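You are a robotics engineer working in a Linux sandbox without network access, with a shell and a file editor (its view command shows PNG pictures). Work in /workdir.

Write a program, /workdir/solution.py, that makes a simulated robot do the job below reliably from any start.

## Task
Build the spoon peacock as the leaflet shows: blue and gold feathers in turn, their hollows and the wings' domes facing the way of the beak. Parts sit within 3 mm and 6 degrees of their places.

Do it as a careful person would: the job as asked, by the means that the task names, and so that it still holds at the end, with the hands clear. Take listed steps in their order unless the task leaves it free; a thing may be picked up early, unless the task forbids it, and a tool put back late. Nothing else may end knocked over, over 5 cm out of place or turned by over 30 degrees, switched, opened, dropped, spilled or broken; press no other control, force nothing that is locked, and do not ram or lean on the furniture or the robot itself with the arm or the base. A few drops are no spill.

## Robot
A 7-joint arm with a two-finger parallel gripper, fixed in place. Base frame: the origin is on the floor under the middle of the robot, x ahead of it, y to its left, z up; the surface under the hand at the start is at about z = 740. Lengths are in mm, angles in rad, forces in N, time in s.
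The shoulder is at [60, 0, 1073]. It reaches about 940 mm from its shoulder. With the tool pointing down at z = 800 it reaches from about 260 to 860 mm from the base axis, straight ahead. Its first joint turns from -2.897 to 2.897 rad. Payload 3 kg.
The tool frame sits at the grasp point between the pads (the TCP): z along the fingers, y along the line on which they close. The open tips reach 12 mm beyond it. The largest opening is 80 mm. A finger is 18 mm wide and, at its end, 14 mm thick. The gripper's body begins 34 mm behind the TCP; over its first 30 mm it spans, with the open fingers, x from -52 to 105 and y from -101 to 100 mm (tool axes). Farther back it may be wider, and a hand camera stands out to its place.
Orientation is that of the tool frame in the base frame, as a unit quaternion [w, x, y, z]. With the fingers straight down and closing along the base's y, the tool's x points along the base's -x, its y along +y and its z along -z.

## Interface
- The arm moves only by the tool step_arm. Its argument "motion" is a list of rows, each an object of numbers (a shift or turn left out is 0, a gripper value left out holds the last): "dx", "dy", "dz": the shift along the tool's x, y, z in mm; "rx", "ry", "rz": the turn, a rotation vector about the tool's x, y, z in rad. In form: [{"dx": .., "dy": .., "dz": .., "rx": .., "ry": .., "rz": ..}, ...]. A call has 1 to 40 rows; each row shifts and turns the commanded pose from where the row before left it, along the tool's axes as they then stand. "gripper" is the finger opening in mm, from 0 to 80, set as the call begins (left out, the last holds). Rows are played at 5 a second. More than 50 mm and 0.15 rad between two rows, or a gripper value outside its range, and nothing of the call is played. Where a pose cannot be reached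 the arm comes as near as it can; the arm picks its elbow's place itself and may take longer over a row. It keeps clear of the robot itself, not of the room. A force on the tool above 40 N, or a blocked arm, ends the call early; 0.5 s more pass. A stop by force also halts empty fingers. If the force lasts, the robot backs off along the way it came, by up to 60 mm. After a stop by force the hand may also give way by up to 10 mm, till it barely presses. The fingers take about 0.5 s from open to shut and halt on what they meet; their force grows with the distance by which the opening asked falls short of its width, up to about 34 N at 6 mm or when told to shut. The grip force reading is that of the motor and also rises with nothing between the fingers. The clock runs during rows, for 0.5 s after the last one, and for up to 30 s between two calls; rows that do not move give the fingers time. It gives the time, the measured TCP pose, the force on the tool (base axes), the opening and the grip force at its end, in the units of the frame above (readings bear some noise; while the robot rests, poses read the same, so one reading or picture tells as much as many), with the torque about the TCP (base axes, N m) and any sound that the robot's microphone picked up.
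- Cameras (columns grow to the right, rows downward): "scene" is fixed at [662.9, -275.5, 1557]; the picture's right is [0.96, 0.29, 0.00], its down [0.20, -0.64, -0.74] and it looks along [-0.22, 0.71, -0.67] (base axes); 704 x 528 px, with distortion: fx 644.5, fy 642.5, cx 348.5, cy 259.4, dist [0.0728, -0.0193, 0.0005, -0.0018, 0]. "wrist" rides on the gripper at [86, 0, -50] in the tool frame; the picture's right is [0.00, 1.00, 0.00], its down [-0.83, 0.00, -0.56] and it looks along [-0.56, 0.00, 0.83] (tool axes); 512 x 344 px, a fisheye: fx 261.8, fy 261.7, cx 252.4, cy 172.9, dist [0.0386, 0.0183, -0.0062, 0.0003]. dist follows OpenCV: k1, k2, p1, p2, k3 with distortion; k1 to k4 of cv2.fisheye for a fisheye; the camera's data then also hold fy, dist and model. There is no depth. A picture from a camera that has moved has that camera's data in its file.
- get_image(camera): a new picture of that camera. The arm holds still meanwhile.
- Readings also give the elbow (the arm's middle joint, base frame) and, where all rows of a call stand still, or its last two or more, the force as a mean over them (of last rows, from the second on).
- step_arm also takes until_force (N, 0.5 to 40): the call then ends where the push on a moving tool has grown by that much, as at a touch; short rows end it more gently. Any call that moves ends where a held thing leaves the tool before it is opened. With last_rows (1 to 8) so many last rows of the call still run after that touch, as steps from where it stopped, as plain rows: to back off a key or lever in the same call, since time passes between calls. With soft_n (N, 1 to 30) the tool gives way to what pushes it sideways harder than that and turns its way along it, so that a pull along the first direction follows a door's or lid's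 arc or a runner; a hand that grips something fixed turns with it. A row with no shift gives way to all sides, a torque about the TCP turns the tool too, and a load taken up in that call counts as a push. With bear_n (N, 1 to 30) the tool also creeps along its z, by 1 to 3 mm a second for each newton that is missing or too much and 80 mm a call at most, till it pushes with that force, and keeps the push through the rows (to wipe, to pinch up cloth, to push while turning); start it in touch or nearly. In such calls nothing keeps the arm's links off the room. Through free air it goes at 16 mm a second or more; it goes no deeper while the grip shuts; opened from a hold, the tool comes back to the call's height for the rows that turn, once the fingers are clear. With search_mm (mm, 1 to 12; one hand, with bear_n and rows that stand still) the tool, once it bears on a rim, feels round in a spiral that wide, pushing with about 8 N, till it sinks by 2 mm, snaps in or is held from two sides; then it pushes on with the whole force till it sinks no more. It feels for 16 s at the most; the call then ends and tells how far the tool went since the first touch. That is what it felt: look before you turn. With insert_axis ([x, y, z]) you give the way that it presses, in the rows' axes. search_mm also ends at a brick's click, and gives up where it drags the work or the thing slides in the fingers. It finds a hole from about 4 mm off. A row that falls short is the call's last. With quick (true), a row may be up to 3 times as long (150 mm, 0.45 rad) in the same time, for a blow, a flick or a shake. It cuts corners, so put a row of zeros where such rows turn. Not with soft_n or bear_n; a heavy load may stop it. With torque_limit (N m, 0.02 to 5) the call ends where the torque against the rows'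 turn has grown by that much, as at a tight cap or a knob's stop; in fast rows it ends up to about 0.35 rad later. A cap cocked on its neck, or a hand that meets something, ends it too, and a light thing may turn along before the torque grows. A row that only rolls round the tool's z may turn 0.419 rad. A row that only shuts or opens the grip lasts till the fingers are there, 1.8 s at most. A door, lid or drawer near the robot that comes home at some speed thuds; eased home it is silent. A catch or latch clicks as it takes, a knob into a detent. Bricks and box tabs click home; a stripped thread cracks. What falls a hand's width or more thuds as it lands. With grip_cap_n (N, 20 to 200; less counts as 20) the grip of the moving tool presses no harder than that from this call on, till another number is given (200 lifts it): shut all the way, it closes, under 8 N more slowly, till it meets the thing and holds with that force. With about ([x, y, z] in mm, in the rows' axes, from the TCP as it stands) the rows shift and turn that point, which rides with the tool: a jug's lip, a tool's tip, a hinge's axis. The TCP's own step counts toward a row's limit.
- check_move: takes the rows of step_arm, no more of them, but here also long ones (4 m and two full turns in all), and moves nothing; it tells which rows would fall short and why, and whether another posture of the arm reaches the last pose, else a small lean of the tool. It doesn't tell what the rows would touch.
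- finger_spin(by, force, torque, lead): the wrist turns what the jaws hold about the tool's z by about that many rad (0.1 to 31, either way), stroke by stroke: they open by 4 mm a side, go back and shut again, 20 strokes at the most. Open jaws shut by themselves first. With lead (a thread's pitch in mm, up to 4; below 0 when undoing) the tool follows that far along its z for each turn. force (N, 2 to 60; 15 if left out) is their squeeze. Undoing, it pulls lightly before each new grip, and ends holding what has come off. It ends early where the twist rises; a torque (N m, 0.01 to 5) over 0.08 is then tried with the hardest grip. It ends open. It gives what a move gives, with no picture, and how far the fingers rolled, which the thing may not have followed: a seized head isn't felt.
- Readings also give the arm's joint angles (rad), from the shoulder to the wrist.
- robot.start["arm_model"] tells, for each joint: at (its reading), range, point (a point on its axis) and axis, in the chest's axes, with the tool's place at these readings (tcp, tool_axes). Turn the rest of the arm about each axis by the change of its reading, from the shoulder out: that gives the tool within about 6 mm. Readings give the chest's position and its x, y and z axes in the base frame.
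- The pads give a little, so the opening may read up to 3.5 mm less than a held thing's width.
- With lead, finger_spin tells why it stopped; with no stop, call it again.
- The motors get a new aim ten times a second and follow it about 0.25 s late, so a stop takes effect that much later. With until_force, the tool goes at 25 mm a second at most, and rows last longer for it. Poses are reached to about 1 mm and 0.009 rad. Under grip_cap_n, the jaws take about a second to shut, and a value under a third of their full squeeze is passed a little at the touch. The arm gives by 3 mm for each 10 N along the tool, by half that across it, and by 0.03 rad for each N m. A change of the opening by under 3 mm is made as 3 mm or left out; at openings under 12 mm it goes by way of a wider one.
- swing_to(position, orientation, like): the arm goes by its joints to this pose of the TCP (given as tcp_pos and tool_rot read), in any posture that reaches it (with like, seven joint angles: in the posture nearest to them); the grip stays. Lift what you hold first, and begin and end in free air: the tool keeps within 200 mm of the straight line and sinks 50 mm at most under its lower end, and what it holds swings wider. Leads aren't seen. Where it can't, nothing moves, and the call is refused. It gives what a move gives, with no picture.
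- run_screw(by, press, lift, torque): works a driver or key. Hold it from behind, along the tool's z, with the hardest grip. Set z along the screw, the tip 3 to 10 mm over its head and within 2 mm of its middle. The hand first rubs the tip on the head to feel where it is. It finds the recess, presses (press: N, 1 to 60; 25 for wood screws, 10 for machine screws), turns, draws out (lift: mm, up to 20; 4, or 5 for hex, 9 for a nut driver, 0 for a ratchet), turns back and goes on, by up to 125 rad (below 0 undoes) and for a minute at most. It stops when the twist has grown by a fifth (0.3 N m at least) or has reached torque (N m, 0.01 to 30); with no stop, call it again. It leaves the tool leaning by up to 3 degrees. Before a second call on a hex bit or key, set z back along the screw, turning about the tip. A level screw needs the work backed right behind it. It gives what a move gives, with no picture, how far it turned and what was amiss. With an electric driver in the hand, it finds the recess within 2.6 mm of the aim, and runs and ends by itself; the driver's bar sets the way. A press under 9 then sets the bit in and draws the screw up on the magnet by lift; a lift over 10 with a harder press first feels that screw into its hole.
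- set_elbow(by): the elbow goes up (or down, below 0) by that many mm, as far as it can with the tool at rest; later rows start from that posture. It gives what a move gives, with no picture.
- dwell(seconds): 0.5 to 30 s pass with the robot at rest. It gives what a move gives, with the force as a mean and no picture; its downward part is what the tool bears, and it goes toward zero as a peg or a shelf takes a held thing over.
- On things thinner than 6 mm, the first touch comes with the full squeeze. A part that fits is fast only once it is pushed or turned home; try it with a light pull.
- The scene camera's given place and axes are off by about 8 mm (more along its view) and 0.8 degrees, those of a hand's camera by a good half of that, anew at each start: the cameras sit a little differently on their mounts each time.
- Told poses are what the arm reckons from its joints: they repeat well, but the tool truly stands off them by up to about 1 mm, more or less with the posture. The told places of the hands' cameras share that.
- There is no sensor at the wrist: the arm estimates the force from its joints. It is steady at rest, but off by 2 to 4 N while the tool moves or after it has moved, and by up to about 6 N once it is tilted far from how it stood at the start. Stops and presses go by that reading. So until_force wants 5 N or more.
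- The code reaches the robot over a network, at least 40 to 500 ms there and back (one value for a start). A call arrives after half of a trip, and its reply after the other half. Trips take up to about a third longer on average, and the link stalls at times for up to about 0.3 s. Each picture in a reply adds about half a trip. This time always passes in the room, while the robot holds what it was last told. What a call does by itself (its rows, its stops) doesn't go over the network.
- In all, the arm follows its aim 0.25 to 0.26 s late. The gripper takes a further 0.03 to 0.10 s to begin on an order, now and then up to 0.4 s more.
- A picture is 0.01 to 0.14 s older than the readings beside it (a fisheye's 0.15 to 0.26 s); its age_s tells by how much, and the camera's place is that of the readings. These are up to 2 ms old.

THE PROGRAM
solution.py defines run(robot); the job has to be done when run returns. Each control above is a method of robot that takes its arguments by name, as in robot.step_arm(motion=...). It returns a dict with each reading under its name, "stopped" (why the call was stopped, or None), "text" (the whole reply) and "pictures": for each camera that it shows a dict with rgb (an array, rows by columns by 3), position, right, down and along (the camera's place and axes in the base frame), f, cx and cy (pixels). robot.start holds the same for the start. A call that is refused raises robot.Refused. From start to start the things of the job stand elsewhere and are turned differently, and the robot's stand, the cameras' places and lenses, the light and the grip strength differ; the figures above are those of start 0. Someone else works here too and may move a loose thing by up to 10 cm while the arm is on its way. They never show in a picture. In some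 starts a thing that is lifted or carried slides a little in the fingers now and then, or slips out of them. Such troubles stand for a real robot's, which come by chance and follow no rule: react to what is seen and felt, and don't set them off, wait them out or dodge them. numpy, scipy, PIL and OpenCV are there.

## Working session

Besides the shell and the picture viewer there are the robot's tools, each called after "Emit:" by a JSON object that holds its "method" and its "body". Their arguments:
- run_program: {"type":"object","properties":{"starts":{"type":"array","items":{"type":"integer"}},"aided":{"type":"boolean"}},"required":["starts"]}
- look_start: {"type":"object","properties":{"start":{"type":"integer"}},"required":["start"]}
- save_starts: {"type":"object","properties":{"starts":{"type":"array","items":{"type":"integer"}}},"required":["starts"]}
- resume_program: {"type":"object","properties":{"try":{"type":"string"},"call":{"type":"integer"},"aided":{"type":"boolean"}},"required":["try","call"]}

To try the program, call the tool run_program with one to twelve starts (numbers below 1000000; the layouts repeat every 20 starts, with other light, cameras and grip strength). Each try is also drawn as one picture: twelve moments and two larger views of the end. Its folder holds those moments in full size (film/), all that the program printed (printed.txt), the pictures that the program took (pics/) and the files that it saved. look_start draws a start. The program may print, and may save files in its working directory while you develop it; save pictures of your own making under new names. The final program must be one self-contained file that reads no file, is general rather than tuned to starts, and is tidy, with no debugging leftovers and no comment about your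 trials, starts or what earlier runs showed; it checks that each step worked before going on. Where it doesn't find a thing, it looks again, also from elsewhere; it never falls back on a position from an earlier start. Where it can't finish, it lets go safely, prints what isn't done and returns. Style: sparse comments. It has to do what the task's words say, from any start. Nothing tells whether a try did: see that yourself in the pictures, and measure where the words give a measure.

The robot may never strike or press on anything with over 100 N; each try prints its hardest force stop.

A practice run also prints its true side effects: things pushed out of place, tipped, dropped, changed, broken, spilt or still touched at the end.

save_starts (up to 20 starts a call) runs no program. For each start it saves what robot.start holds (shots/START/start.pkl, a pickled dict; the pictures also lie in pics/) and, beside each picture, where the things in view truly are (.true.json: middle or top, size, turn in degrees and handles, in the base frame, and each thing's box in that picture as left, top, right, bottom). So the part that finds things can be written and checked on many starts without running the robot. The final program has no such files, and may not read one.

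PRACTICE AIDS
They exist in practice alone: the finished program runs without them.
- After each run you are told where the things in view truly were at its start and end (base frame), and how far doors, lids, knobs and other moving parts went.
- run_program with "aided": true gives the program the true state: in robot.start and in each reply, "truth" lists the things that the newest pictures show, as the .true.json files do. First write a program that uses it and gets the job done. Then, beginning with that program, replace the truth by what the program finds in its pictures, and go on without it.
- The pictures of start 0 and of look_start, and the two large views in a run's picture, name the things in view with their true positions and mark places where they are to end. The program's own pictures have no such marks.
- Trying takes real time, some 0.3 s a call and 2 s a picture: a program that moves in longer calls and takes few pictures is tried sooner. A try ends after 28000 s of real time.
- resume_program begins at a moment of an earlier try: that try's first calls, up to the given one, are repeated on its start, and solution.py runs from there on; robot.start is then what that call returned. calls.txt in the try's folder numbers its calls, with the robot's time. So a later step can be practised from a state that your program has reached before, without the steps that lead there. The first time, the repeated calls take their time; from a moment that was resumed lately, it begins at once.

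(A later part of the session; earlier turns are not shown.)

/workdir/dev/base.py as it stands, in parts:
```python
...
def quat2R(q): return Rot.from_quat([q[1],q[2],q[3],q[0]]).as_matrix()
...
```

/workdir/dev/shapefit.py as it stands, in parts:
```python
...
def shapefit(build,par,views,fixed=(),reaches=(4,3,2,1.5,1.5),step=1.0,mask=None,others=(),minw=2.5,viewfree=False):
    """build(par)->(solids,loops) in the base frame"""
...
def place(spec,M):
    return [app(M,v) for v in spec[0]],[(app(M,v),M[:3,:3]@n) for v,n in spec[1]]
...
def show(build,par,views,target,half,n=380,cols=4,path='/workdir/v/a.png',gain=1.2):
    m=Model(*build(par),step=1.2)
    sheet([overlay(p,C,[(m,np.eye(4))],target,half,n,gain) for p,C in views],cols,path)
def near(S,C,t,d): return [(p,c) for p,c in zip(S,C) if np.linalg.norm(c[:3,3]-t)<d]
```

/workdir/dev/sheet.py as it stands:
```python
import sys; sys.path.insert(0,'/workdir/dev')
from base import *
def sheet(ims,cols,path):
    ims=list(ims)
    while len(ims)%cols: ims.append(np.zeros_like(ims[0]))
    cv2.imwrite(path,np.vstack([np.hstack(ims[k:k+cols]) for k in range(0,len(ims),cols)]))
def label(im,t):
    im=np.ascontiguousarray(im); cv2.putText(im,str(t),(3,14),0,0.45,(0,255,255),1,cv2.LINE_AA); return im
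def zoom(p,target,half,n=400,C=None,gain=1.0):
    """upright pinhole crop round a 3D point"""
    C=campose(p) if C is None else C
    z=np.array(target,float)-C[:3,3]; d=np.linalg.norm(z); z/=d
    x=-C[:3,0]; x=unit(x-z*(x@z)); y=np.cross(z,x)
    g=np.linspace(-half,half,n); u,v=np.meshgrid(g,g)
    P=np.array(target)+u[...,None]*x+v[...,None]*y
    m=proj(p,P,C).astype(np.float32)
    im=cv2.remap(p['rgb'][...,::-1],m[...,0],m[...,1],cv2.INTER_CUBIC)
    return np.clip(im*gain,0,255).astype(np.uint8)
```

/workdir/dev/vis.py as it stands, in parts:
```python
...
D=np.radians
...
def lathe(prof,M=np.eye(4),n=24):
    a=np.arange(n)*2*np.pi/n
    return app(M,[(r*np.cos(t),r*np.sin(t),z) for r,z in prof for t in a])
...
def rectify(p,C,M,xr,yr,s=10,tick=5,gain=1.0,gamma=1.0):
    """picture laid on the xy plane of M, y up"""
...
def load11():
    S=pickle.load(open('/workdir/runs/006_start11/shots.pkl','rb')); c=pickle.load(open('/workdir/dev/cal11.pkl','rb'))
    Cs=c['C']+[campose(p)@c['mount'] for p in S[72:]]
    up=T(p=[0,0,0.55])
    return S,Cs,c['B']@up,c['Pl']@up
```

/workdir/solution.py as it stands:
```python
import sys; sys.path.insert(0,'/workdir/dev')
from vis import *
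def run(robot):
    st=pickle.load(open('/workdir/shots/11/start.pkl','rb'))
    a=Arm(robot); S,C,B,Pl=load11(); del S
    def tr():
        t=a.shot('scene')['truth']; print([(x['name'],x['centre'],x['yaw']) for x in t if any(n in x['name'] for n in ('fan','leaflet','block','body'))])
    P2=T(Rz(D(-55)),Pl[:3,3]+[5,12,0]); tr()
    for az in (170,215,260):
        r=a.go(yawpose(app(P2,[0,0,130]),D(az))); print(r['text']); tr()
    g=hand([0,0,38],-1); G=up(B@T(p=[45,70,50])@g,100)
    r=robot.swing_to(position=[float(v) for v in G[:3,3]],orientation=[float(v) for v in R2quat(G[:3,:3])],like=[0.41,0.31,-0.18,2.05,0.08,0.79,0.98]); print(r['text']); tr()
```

Emit:
{"method": "resume_program", "body": {"try": "008_start11", "call": 14, "aided": true}}

```text
start 11: the program ran to its end; ended at 38 s after 9 calls; force stops 0; side effects: none; picture: runs/009_start11/film.png
truly, at the start (base frame, mm): peacock plinth middle [484.0, 347.0, 780.0], turned -139.0 degrees; tail fan middle [635.0, 140.0, 803.0], turned -45.0 degrees; blue feather middle [337.0, 624.0, 812.0], turned -67.0 degrees; gold feather middle [273.0, 570.0, 812.0], turned -67.0 degrees; blue feather middle [356.0, 578.0, 812.0], turned -67.0 degrees; gold feather middle [293.0, 524.0, 812.0], turned -67.0 degrees; blue feather middle [376.0, 532.0, 812.0], turned -67.0 degrees; gold feather middle [312.0, 478.0, 812.0], turned -67.0 degrees; blue feather middle [396.0, 486.0, 812.0], turned -67.0 degrees; leg tube middle [571.0, 112.0, 777.0], turned -45.0 degrees; leg tube middle [606.0, 76.0, 777.0], turned -45.0 degrees; peacock body middle [543.0, 204.0, 795.0], turned -45.0 degrees; wing middle [447.0, 123.0, 785.0], turned -45.0 degrees; wing middle [486.0, 84.0,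 785.0], turned -45.0 degrees; peacock neck middle [682.0, 23.0, 747.0], turned 177.0 degrees; crest middle [524.0, 51.0, 769.0], turned -45.0 degrees
truly, at the end (base frame, mm): peacock plinth middle [490.0, 360.0, 780.0], turned -55.0 degrees; tail fan middle [636.0, 137.0, 803.0], turned -46.0 degrees; blue feather middle [337.0, 624.0, 812.0], turned -67.0 degrees; gold feather middle [273.0, 570.0, 812.0], turned -67.0 degrees; blue feather middle [356.0, 578.0, 812.0], turned -67.0 degrees; gold feather middle [293.0, 524.0, 812.0], turned -67.0 degrees; blue feather middle [376.0, 532.0, 812.0], turned -67.0 degrees; gold feather middle [312.0, 478.0, 812.0], turned -67.0 degrees; blue feather middle [396.0, 486.0, 812.0], turned -67.0 degrees; leg tube middle [572.0, 110.0, 777.0], turned -46.0 degrees; leg tube middle [607.0, 74.0, 777.0], turned -46.0 degrees; peacock body middle [545.0, 202.0, 795.0], turned -46.0 degrees; wing middle [448.0, 122.0, 785.0], turned -46.0 degrees; wing middle [487.0, 82.0, 785.0], turned -46.0 degrees; peacock neck middle [682.0, 23.0, 747.0], turned 177.0 degrees; crest middle [525.0, 50.0, 769.0], turned -46.0 degrees
il fan', [635.0, 140.0, 803.0], -45.0), ('peacock body', [543.0, 204.0, 795.0], -45.0)]
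time: 27.1
tcp_pos: [485.3, 355.2, 894.5]
tool_rot: [-0.003, 0.543, 0.84, 0.001]
force: [-0.6, 0.1, 0.2]
moment: [-0.15, -0.06, 0.03]
opening: 50.2
grasp_force: 0.0
joint angles: [-0.599, 1.506, 1.606, 2.091, -1.492, 1.564, -3.644]
elbow: [367.0, -110.0, 1096.1]
out of reach, approached as far as the arm can: row 13 (row 13: joint 7 at its end (1 is at the shoulder); short by 3.0 mm and 0.122 rad)
joints allow a turn about the tool's z of: [5.76, 0.0]
chest position: [0.1, 0.1, 1073.1]
chest axes: [[1.0, -0.0001, 0.0], [0.0001, 1.0, 0.0], [0.0, 0.0, 1.0]]
[('tail fan', [635.0, 140.0, 803.0], -45.0), ('peacock body', [543.0, 204.0, 795.0], -45.0)]
time: 28.4
tcp_pos: [484.3, 355.6, 894.2]
tool_rot: [0.0, 0.539, 0.842, 0.001]
force: [-1.3, 1.0, -0.3]
moment: [-0.24, -0.06, 0.03]
opening: 50.2
grasp_force: 0.0
joint angles: [-0.593, 1.592, 1.641, 2.093, -1.555, 1.641, -3.646]
elbow: [368.1, -108.0, 1072.0]
out of reach, approached as far as the arm can: row 1 (row 1: joint 7 at its end (1 is at the shoulder); short by 0.0 mm and 0.105 rad)
joints allow a turn about the tool's z of: [5.76, 0.0]
chest position: [0.0, 0.1, 1073.1]
chest axes: [[1.0, 0.0, 0.0001], [0.0, 1.0, 0.0], [-0.0001, 0.0, 1.0]]
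[('tail fan', [635.0, 140.0, 803.0], -45.0), ('peacock body', [543.0, 204.0, 795.0], -45.0)]
time: 29.7
tcp_pos: [482.9, 354.9, 894.4]
tool_rot: [-0.001, 0.54, 0.842, 0.001]
force: [-1.1, 0.6, -0.1]
moment: [-0.15, -0.07, -0.04]
opening: 50.2
grasp_force: 0.0
joint angles: [-0.583, 1.724, 1.7, 2.098, -1.641, 1.756, -3.644]
elbow: [367.1, -105.0, 1035.1]
out of reach, approached as far as the arm can: row 1 (row 1: joint 2, 7 at its end (1 is at the shoulder); short by 1.0 mm and 0.105 rad)
joints allow a turn about the tool's z of: [5.585, 0.0]
chest position: [0.0, 0.1, 1073.1]
chest axes: [[1.0, 0.0, 0.0001], [0.0, 1.0, 0.0], [-0.0001, 0.0, 1.0]]
[('tail fan', [635.0, 140.0, 803.0], -45.0), ('peacock body', [543.0, 204.0, 795.0], -45.0)]
time: 37.2
tcp_pos: [635.3, 139.4, 928.8]
tool_rot: [0.0, 0.384, 0.923, 0.001]
force: [-0.3, 1.7, 0.0]
moment: [-0.28, 0.01, -0.02]
opening: 50.2
grasp_force: 0.0
joint angles: [0.382, 0.311, -0.15, 2.049, 0.066, 0.784, 0.983]
elbow: [226.0, 54.1, 1348.9]
chest position: [0.1, 0.1, 1073.1]
chest axes: [[1.0, 0.0, 0.0], [0.0, 1.0, 0.0], [0.0, 0.0, 1.0]]
[('tail fan', [636.0, 137.0, 803.0], -46.0), ('peacock body', [545.0, 202.0, 795.0], -46.0)]
```

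```bash
cd /workdir
python -c "
import pickle,numpy as np
s=pickle.load(open('shots/0/start.pkl','rb'))
print(s.keys()); 
for k,v in s['arm_model'].items(): print(k,v)
print({k:(v if k!='rgb' else v.shape) for k,v in s['pictures']['wrist'].items()})
"; ls runs/007_start0 runs/007_start0/pics | head -50; cat runs/007_start0/solution.py; ls v
```

```text
dict_keys(['stopped', 'text', 'time', 'tcp_pos', 'tool_rot', 'force', 'moment', 'opening', 'grasp_force', 'joint angles', 'elbow', 'chest position', 'chest axes', 'pictures', 'arm_model'])
at [1.38056, -0.19495, 0.02112, 2.41938, 0.00489, 0.91682, 1.39906]
range [[-2.86234, 2.86234], [-1.72788, 1.72788], [-2.86234, 2.86234], [0.10472, 3.03687], [-2.86234, 2.86234], [-0.57596, 3.12414], [-3.64774, 2.07694]]
point [[60.0, 0.0, 0.0], [60.0, 0.0, 0.0], [48.4, -60.1, 310.0], [62.0, 19.7, 326.0], [122.6, 369.5, 158.0], [122.6, 369.5, 158.0], [137.7, 456.2, 51.0]]
axis [[0.0, 0.0, 1.0], [-0.982, 0.1891, 0.0], [-0.0366, -0.1902, 0.9811], [-0.9857, 0.1687, -0.0041], [0.1364, 0.7821, -0.6081], [-0.9852, 0.1717, -0.0002], [0.0002, 0.0002, -1.0]]
slides [False, False, False, False, False, False, False]
tcp [137.7, 456.2, -49.0]
tool_axes [[-1.0, 0.0007, -0.0002], [0.0007, 1.0, 0.0002], [0.0002, 0.0002, -1.0]]
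{'position': array([  51.1,  455.5, 1074.9]), 'right': array([0.0018, 1.    , 0.0021]), 'down': array([ 0.8275, -0.0028,  0.5615]), 'along': array([ 5.615e-01,  8.000e-04, -8.275e-01]), 'f': 261.8, 'cx': 252.4, 'cy': 172.9, 'fy': 261.7, 'dist': array([ 0.0386,  0.0183, -0.0062,  0.0003]), 'model': 'fisheye', 'age_s': 0.195, 'rgb': (344, 512, 3)}
runs/007_start0:
calls.txt
film
film.png
pics
printed.txt
shots.pkl
solution.py

runs/007_start0/pics:
000_scene.json
000_scene.png
000_wrist.json
000_wrist.png
005_scene.json
005_scene.png
006_wrist.json
006_wrist.png
009_scene.json
009_scene.png
010_wrist.json
010_wrist.png
013_scene.json
013_scene.png
014_wrist.json
014_wrist.png
018_scene.json
018_scene.png
019_wrist.json
019_wrist.png
022_scene.json
022_scene.png
023_wrist.json
023_wrist.png
026_scene.json
026_scene.png
027_wrist.json
027_wrist.png
030_scene.json
030_scene.png
031_wrist.json
031_wrist.png
import sys; sys.path.insert(0,'/workdir/dev')
from vis import *
def run(robot):
    a=Arm(robot); c=robot.start['pictures']['scene']; C=campose(c)
    P=a.cmd.copy(); P[2,3]=1150; a.go(P)
    t=app(C,[-60,20,560]); print(t)
    az0=np.arctan2(-C[1,2],-C[0,2])
    # hand seen from four sides, leaning so that the view is square on
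    for k,(roll,g) in enumerate(((0,80),(90,80),(90,3),(180,3),(180,40),(-90,40),(-90,40))):
        lean=0.55 if k<6 else 0
        R=rv(np.array([np.sin(az0),-np.cos(az0),0])*lean)@Rz(az0-np.pi)@DOWN@Rz(-D(roll))
        q=robot.swing_to(position=[float(v) for v in t],orientation=[float(v) for v in R2quat(R)])
        a.last=robot.step_arm(motion=[{}]*3,gripper=g)
        print(a.last['tcp_pos'],a.last['joint angles'])
        a.shot('scene'); a.shot('wrist')
    pickle.dump(a.shots,open('shots.pkl','wb'))
a.png
b.png
f.png
m0.png
m1.png
m2.png
m3.png
m4.png
p.png
```

```bash
cd /workdir; python -c "
import sys; sys.path.insert(0,'dev')
from vis import *
S=pickle.load(open('runs/007_start0/shots.pkl','rb'))
ims=[]
for p in S[::2]:
    G=T(quat2R(p['read']['tool_rot']),p['read']['tcp_pos'])
    im=zoom(p,app(G,[0,0,-90]),150,420)
    ims.append(label(im,str(np.round(p['read']['joint angles'][6],2))+' eye '+str(app(inv(G),p['position']).round())))
sheet(ims,4,'v/a.png')"
```

```text
(no output)
```

View /workdir/v/a.png

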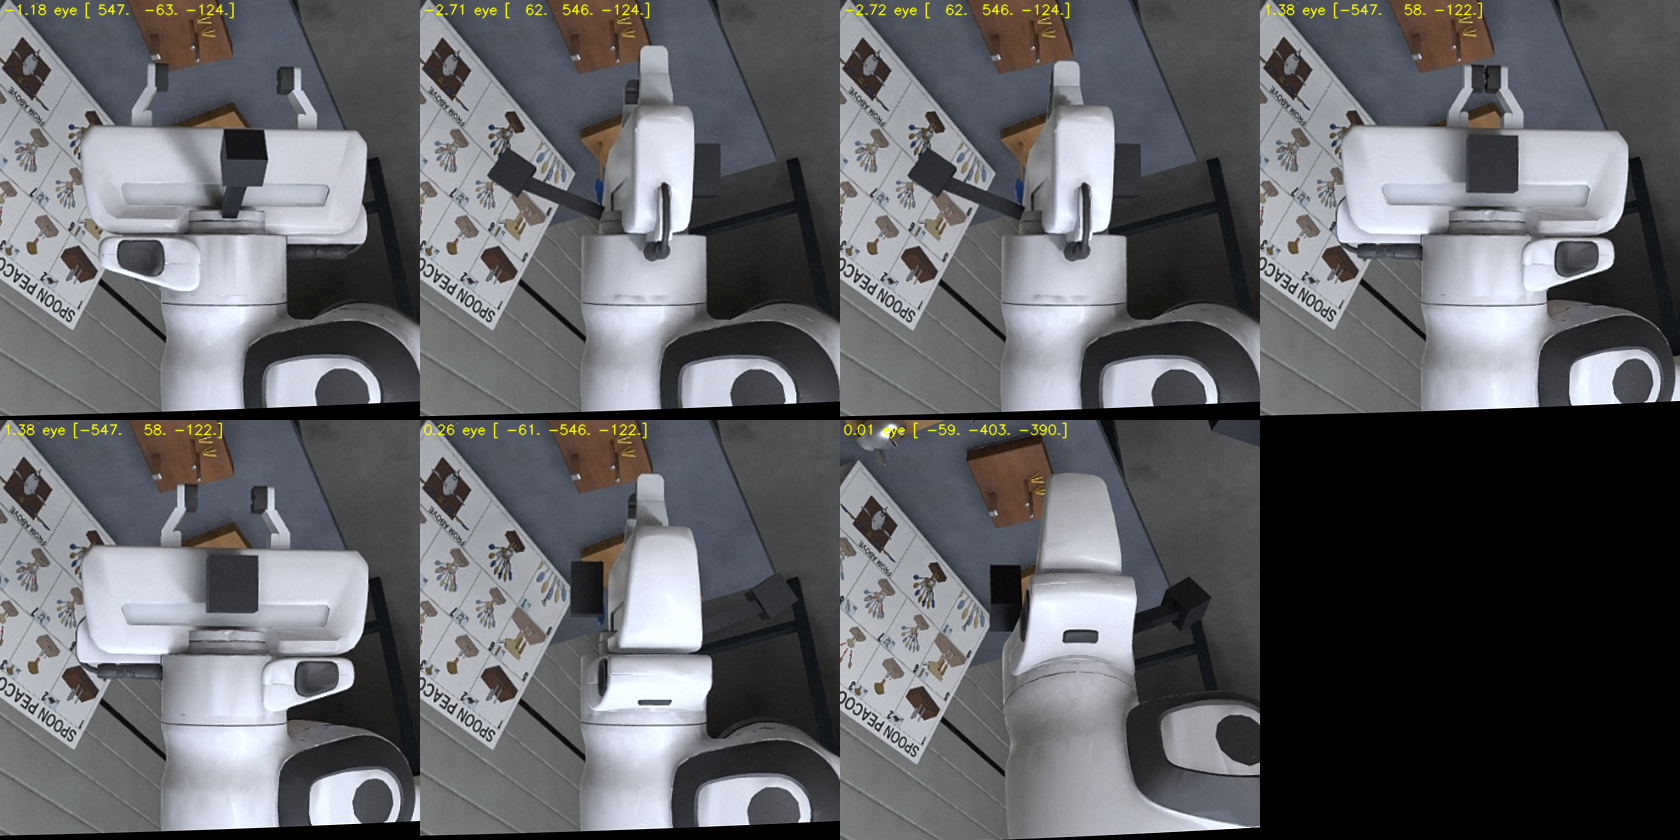

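```bash
cd /workdir; cat dev/body.py | head -30; python - <<'EOF'
import sys; sys.path.insert(0,'dev')
from shapefit import *
import json,glob
for i in range(20):
    t=json.load(open(glob.glob(f'shots/{i}/pics/*scene.true.json')[0]))
    t=t if isinstance(t,list) else t.get('things',t)
    print(i,[(x['name'][-6:],x['centre'][2]) for x in t if 'plinth' in x['name'] or 'neck' in x['name']],end=' ')
S,C,B,Pl=load11()
N=np.array([682,23,747.])
V=near(S,C,N,260)
print()
for k,(p,c) in enumerate(V): print(k,p['tag'],(c[:3,3]-N).round())
sheet([label(zoom(p,N,65,400,c,1.4),k) for k,(p,c) in enumerate(V)][:16],4,'v/a.png')
EOF
```

```text
def run(robot):
    print(os.getcwd(), os.path.exists('/workdir/dev'), sys.version, os.cpu_count())
    print([a for a in dir(robot) if not a.startswith('_')])
    a=Arm(robot)
    tr=robot.start['truth']; print(tr)
    P=a.pose()
    t=time.time()
    r=a.go(T(P[:3,:3],P[:3,3]+[0,0,20])); print(time.time()-t,r['text'],list(r['pictures']),a.err); t=time.time()
    r=a.go(T(DOWN@Rz(-0.6),[500,300,1050])); print(time.time()-t,r['text'],a.err); t=time.time()
    p=a.shot(); print(time.time()-t,p['read']); t=time.time()
    p=a.shot('scene'); print(time.time()-t); t=time.time()
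    print(robot.check_move(motion=[dict(dx=-100,dz=100)]))
    print(robot.check_move(motion=[dict(dx=-700,dz=100)]))
    r=robot.dwell(seconds=0.5); print(r['text'])
    pickle.dump(a.shots,open('shots.pkl','wb'))
0 [('plinth', 780.0), ('k neck', 747.0)] 1 [('plinth', 780.0), ('k neck', 747.0)] 2 [('plinth', 780.0), ('k neck', 747.0)] 3 [('plinth', 780.0), ('k neck', 747.0)] 4 [('plinth', 780.0), ('k neck', 747.0)] 5 [('plinth', 780.0), ('k neck', 747.0)] 6 [('plinth', 780.0), ('k neck', 747.0)] 7 [('plinth', 780.0), ('k neck', 747.0)] 8 [('plinth', 780.0), ('k neck', 747.0)] 9 [('plinth', 780.0), ('k neck', 747.0)] 10 [('plinth', 780.0), ('k neck', 747.0)] 11 [('plinth', 780.0), ('k neck', 747.0)] 12 [('plinth', 780.0), ('k neck', 747.0)] 13 [('plinth', 780.0), ('k neck', 747.0)] 14 [('plinth', 780.0), ('k neck', 747.0)] 15 [('plinth', 780.0), ('k neck', 747.0)] 16 [('plinth', 780.0), ('k neck', 747.0)] 17 [('plinth', 780.0), ('k neck', 747.0)] 18 [('plinth', 780.0), ('k neck', 747.0)] 19 [('plinth', 780.0), ('k neck', 747.0)] 
0 body 270 56 135 [-133.  108.  171.]
1 body 315 56 135 [-83. 133. 170.]
2 body 260 40 130 [-149.   84.  143.]
3 fan 135 56 125 [-97. 161. 177.]
4 fan 180 56 125 [-112.  112.  177.]
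5 fan 225 56 125 [-89.  66. 177.]
6 fan 270 56 125 [-41.  50. 177.]
7 fan 315 56 125 [  5.  73. 178.]
8 fan 315 80 135 [-27. 106. 206.]
9 fan 270 88 140 [-41. 115. 212.]
10 fan 225 88 140 [-45. 112. 212.]
11 fan 225 72 130 [-68.  87. 197.]
12 fan 225 40 130 [-110.   45.  158.]
13 fan 190 40 130 [-140.   95.  159.]
14 fan 260 40 130 [-57.  20. 159.]
15 tubes 225 56 165 [-152.    4.  175.]
16 tubes 270 56 165 [-87. -18. 175.]
17 tubes 315 56 165 [-25.  12. 175.]
18 tubes 315 80 170 [-70.  54. 205.]
19 tubes 270 88 175 [-89.  67. 211.]
20 tubes 225 88 175 [-92.  65. 212.]
21 tubes 225 72 165 [-124.   34.  194.]
22 tubes 225 40 140 [-163.   -7.  130.]
23 tubes 190 40 140 [-195.   48.  130.]
24 tubes 260 40 140 [-106.  -33.  130.]
25 wing 315 56 125 [-163.   36.  158.]
26 crest 225 56 155 [-201.  -46.  157.]
27 crest 270 56 155 [-140.  -67.  157.]
28 crest 315 56 155 [-82. -39. 157.]
29 crest 315 80 160 [-124.    2.  185.]
30 crest 270 88 165 [-141.   13.  192.]
31 crest 225 88 165 [-144.   11.  192.]
32 crest 225 72 155 [-174.  -19.  175.]
33 crest 225 40 130 [-209.  -55.  113.]
34 crest 260 40 130 [-157.  -80.  114.]
35 neck 135 56 115 [-45.  40.  96.]
36 neck 180 56 115 [-60.  -5.  96.]
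37 neck 225 56 115 [-38. -46.  95.]
38 neck 225 88 135 [  4.  -5. 134.]
39 neck 180 88 135 [ -0.  -3. 134.]
```

View /workdir/v/a.png

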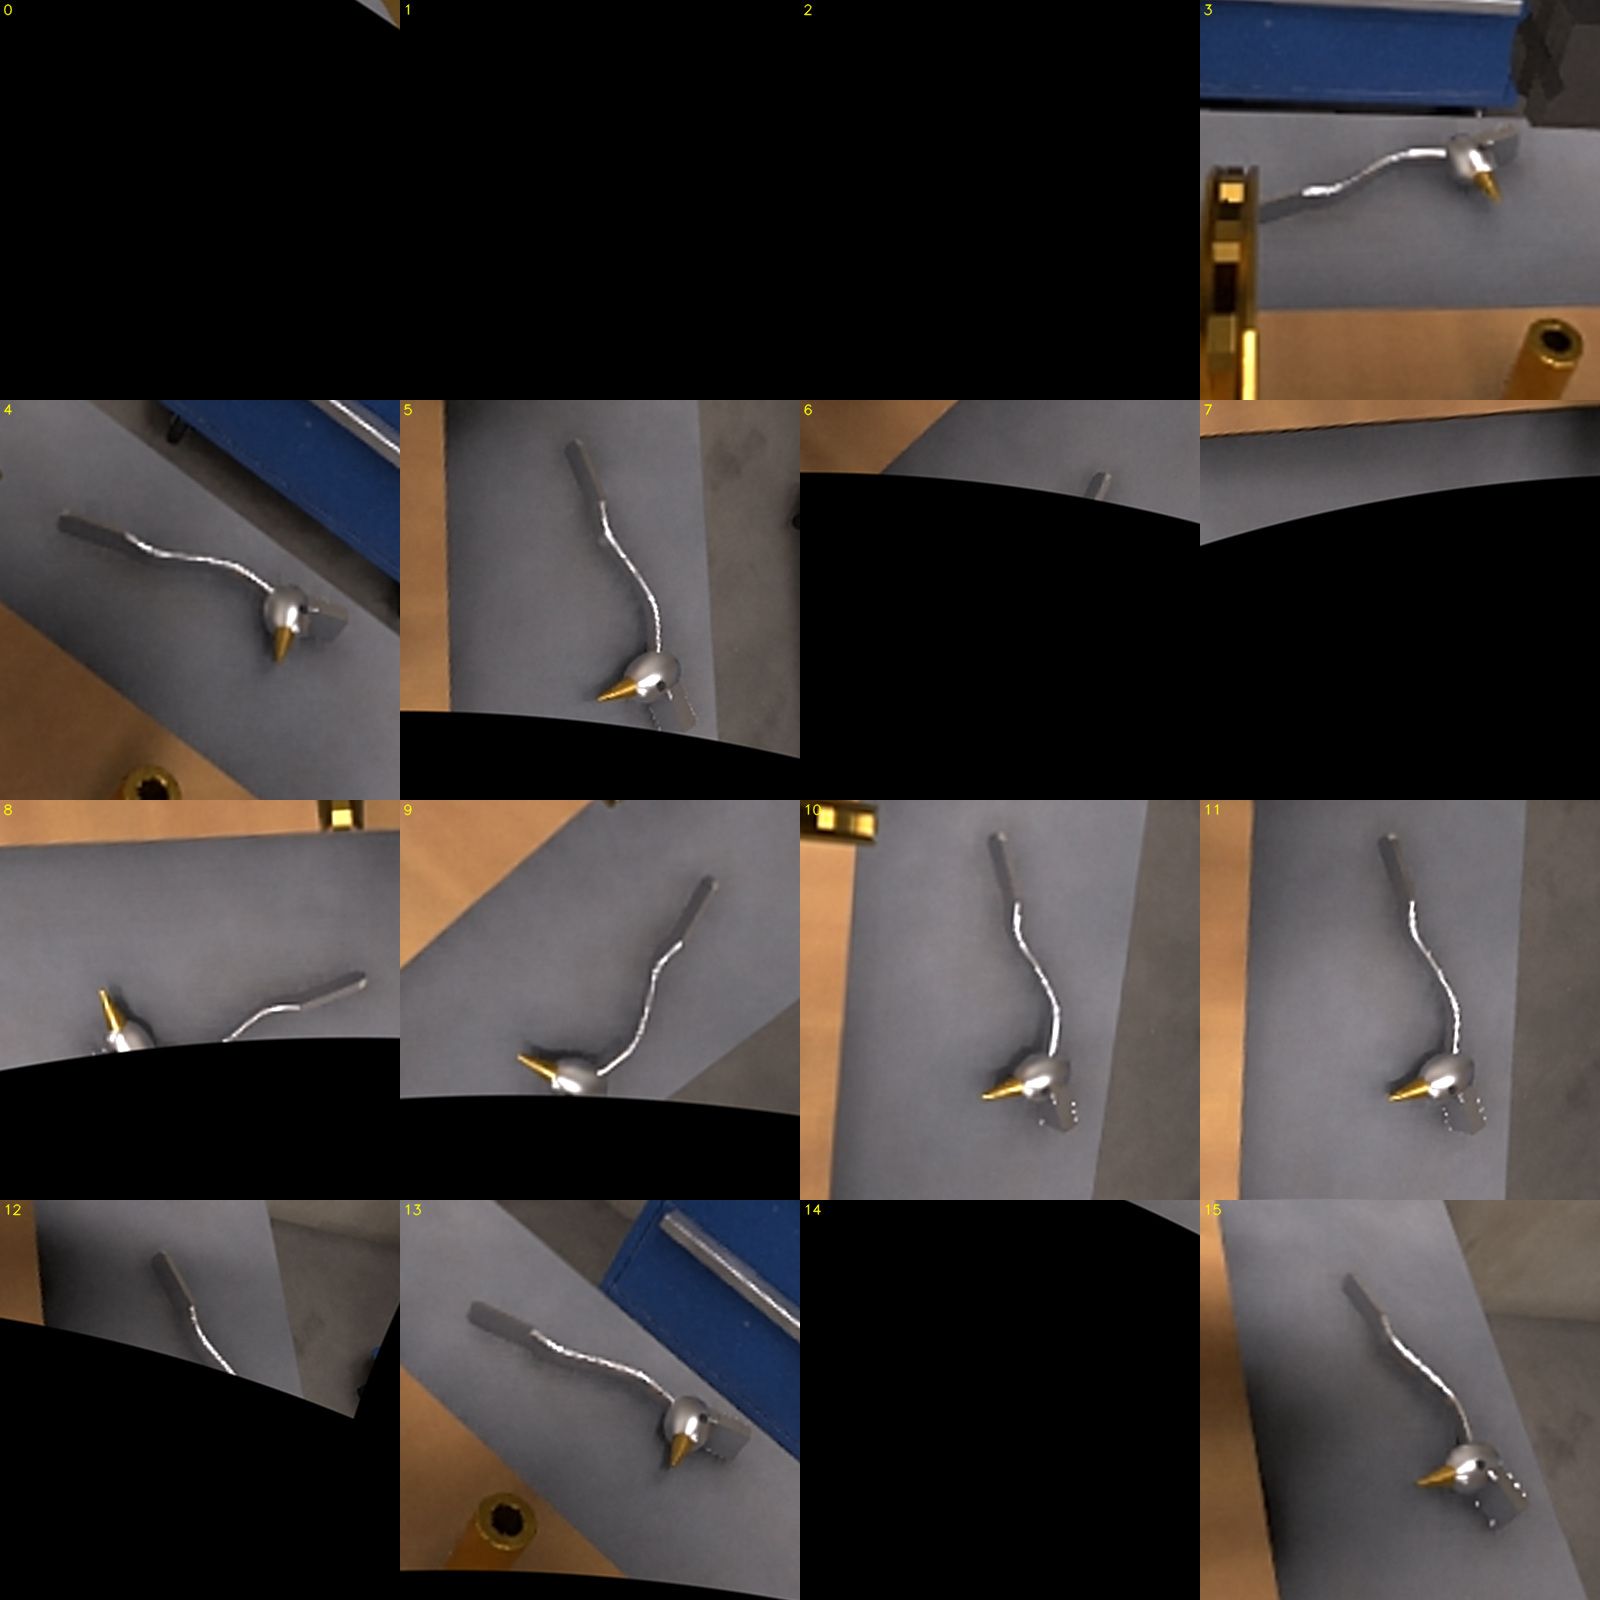

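```bash
cd /workdir; cat > dev/fitneck.py <<'EOF'
import sys; sys.path.insert(0,'/workdir/dev')
from shapefit import *
S,C,B,Pl=load11()
N=np.array([682,23,747.])
V=near(S,C,N,260); V=[V[i] for i in (4,5,10,11,13,15,16,35,36,37,38,39)]
def M(q): return T(Rz(D(q['az']))@Ry(D(90+q['pitch']))@Rz(D(q['roll'])),[q['x'],q['y'],q['z']])
if len(sys.argv)>1:
    ims=[rectify(p,c,T(p=[682,23,748]),(-60,60),(-30,30),s=12,gain=1.5) for p,c in V[-2:]]
    sheet(ims,1,'/workdir/v/a.png')
EOF
python dev/fitneck.py 1
```

```text
(no output)
```

View /workdir/v/a.png

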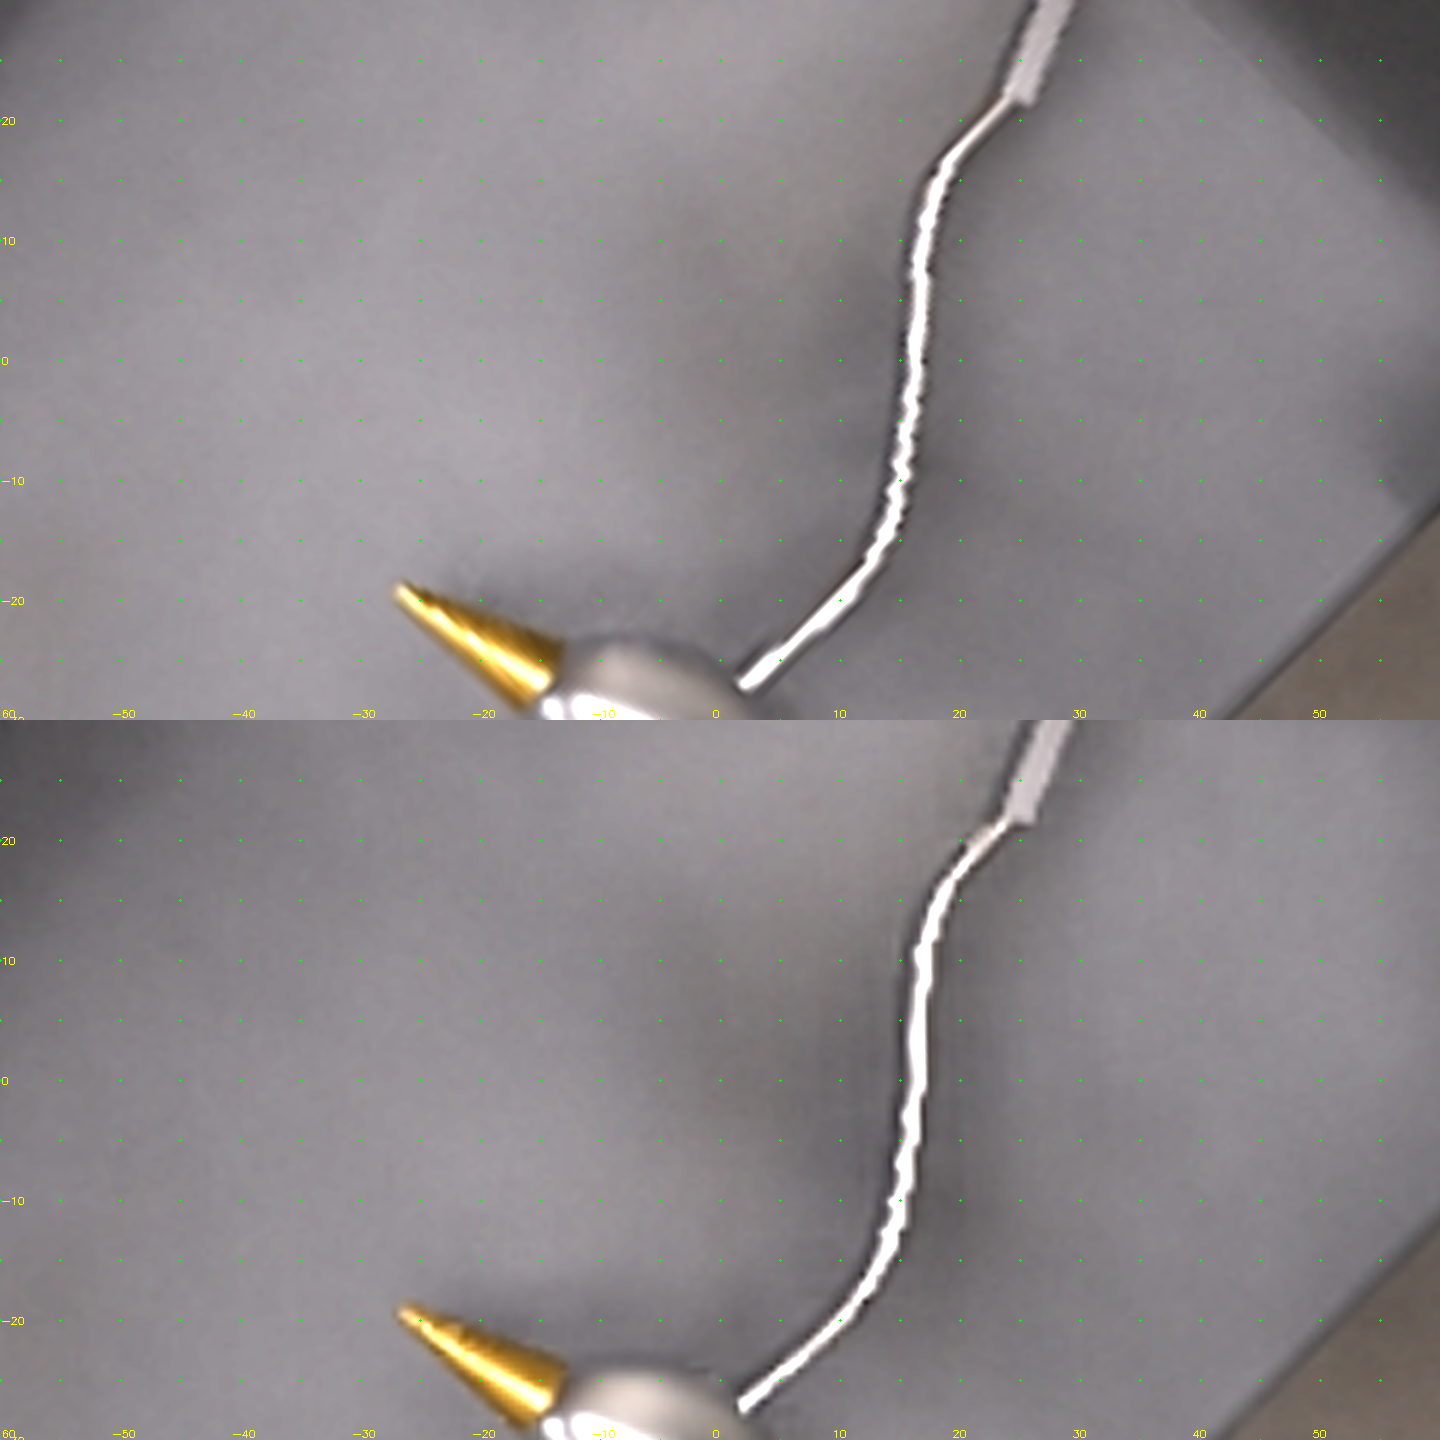

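```bash
cd /workdir; cat >> dev/fitneck.py <<'EOF'
q=dict(az=-115,pitch=-2.2,roll=0,x=682+34,y=23+40.5,z=744.6)
if len(sys.argv)>2:
    Mq=M(q); F=Mq@T(np.array([[0,0,-1],[0,1,0],[1,0,0.]]))
    ims=[rectify(p,c,F,(-5,110),(-33,15),s=7,gain=1.7) for p,c in V[-5:]+V[5:6]]
    sheet(ims,2,'/workdir/v/a.png')
EOF
python dev/fitneck.py 1 2
```

```text
(no output)
```

View /workdir/v/a.png

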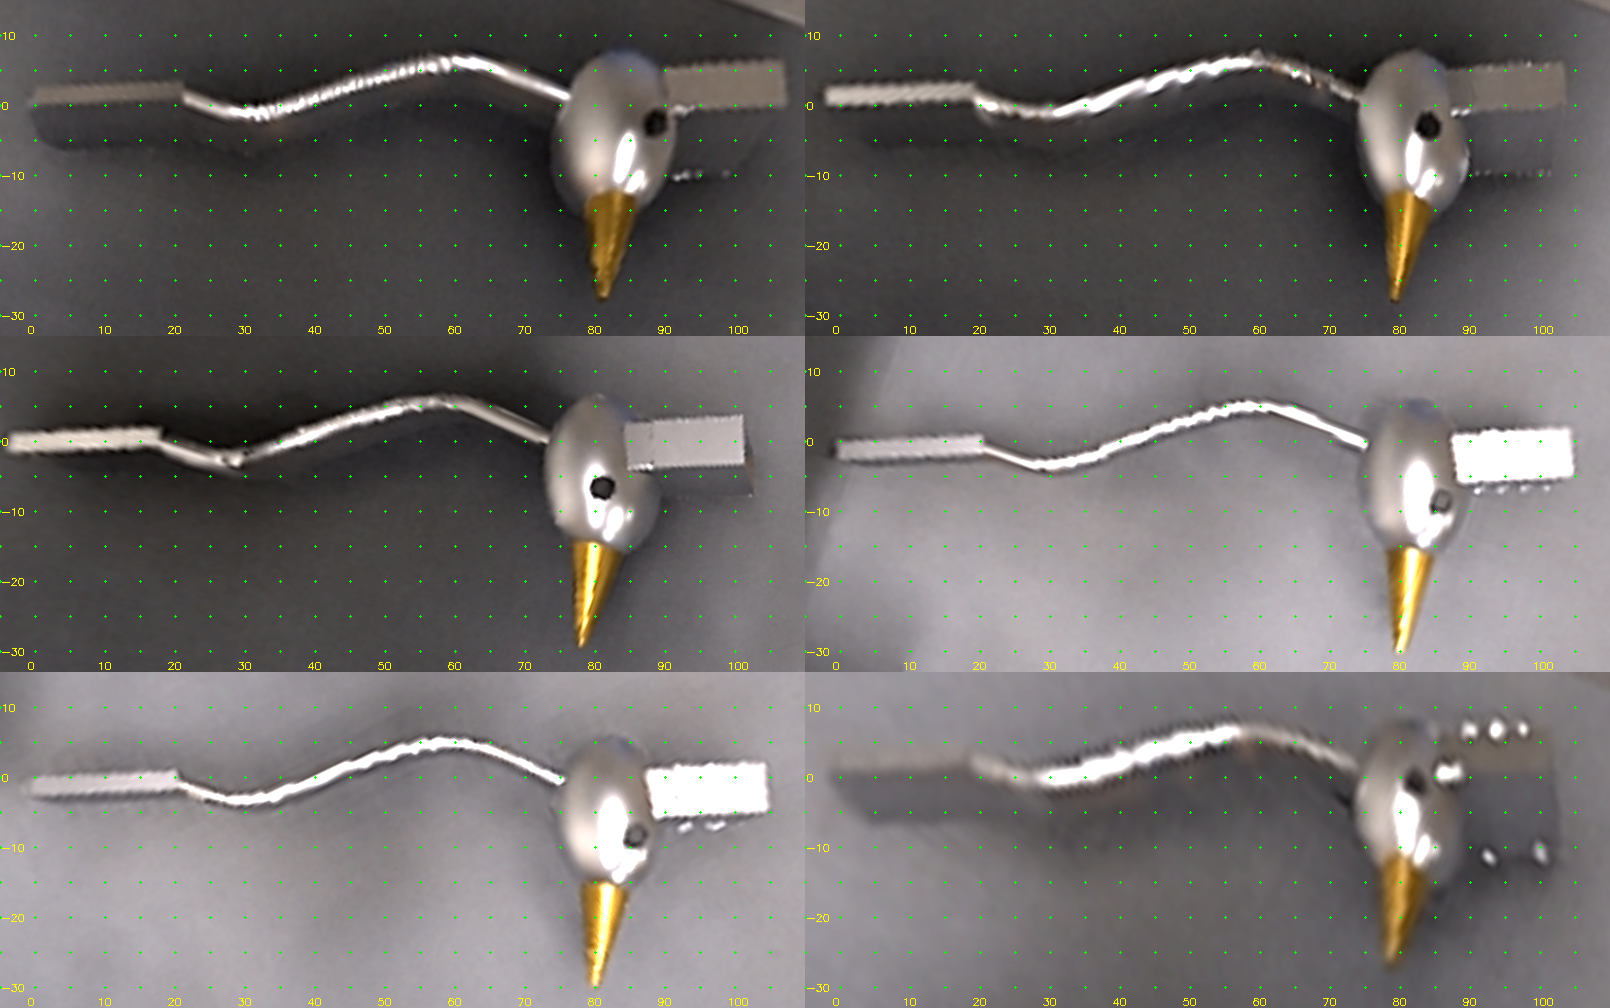

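```bash
cd /workdir; cat >> dev/fitneck.py <<'EOF'
ZS=[20,25,29,33,39,46,52,57,62,68,75]
def build(q):
    so=[box(pm(4),pm(1.2),(0,q['tl'])),egg([q['hx'],q['hy'],q['hz']],T(p=[0,q['hyc'],q['hzc']])),
        box(pm(6.3),(q['sy']-3.45,q['sy']+3.45),(84,q['sz'])),
        np.vstack([lathe([(q['br'],0)],T(Rx(D(90)),[0,-13,q['bz']]),12),lathe([(q['bt'],0)],T(Rx(D(90)),[0,q['by'],q['bz2']]),12)])]
    pts=[(-q['w']+(q['w']-q['w2'])*(z-20)/55,q[f'y{z}'],z) for z in ZS]
    so+=[rod(a,b,q['r'],6) for a,b in zip(pts,pts[1:])]
    return place((so,[]),M(q))
if len(sys.argv)==1:
    q.update(az=-114.2,x=q['x']+.8,y=q['y']-.4,tl=20,hx=7.5,hy=11,hz=7.3,hyc=-5.5,hzc=81,sy=-2.5,sz=102,br=3.5,bt=.6,bz=80.5,by=-30,bz2=80,w=3.5,w2=3,r=.9)
    q.update({f'y{z}':y for z,y in zip(ZS,[0,-2.2,-2.9,-2.4,-.3,2.4,4.2,5,4.5,2.3,-1])})
    shape=[k for k in q if k not in('az','pitch','roll','x','y','z')]
    q=shapefit(build,q,V,fixed=shape,reaches=(5,4,3,2))
    q=shapefit(build,q,V,reaches=(3,2,2,1.5,1.5))
    print(M(q).round(4).tolist())
    show(build,q,V[-6:],N+[0,0,0],62,520,3,gain=1.6)
EOF
python dev/fitneck.py
```

```text
5122 0.67 az=-114.98 pitch=-4.05 roll=-0.93? x=716.38 y=62.88 z=741.73
5133 0.44 az=-113.32 pitch=-2.51 roll=-4.56? x=714.58 y=64.02 z=743.98 tl=21.38 hx=8.32 hy=10.50 hz=7.34 hyc=-5.20? hzc=81.38 sy=-4.03? sz=102.05 br=3.04 bt=0.14 bz=80.35 by=-29.66? bz2=79.21 w=2.32 w2=2.54 r=0.82 y20=1.28 y25=-0.99 y29=-2.01 y33=-2.15 y39=-0.41 y46=2.31 y52=3.93 y57=4.44 y62=4.13 y68=1.84 y75=-1.79?
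[[-0.0903, 0.914, -0.3955, 714.5839], [-0.0087, -0.3978, -0.9174, 64.0181], [-0.9959, -0.0794, 0.0439, 743.9786], [0.0, 0.0, 0.0, 1.0]]
```

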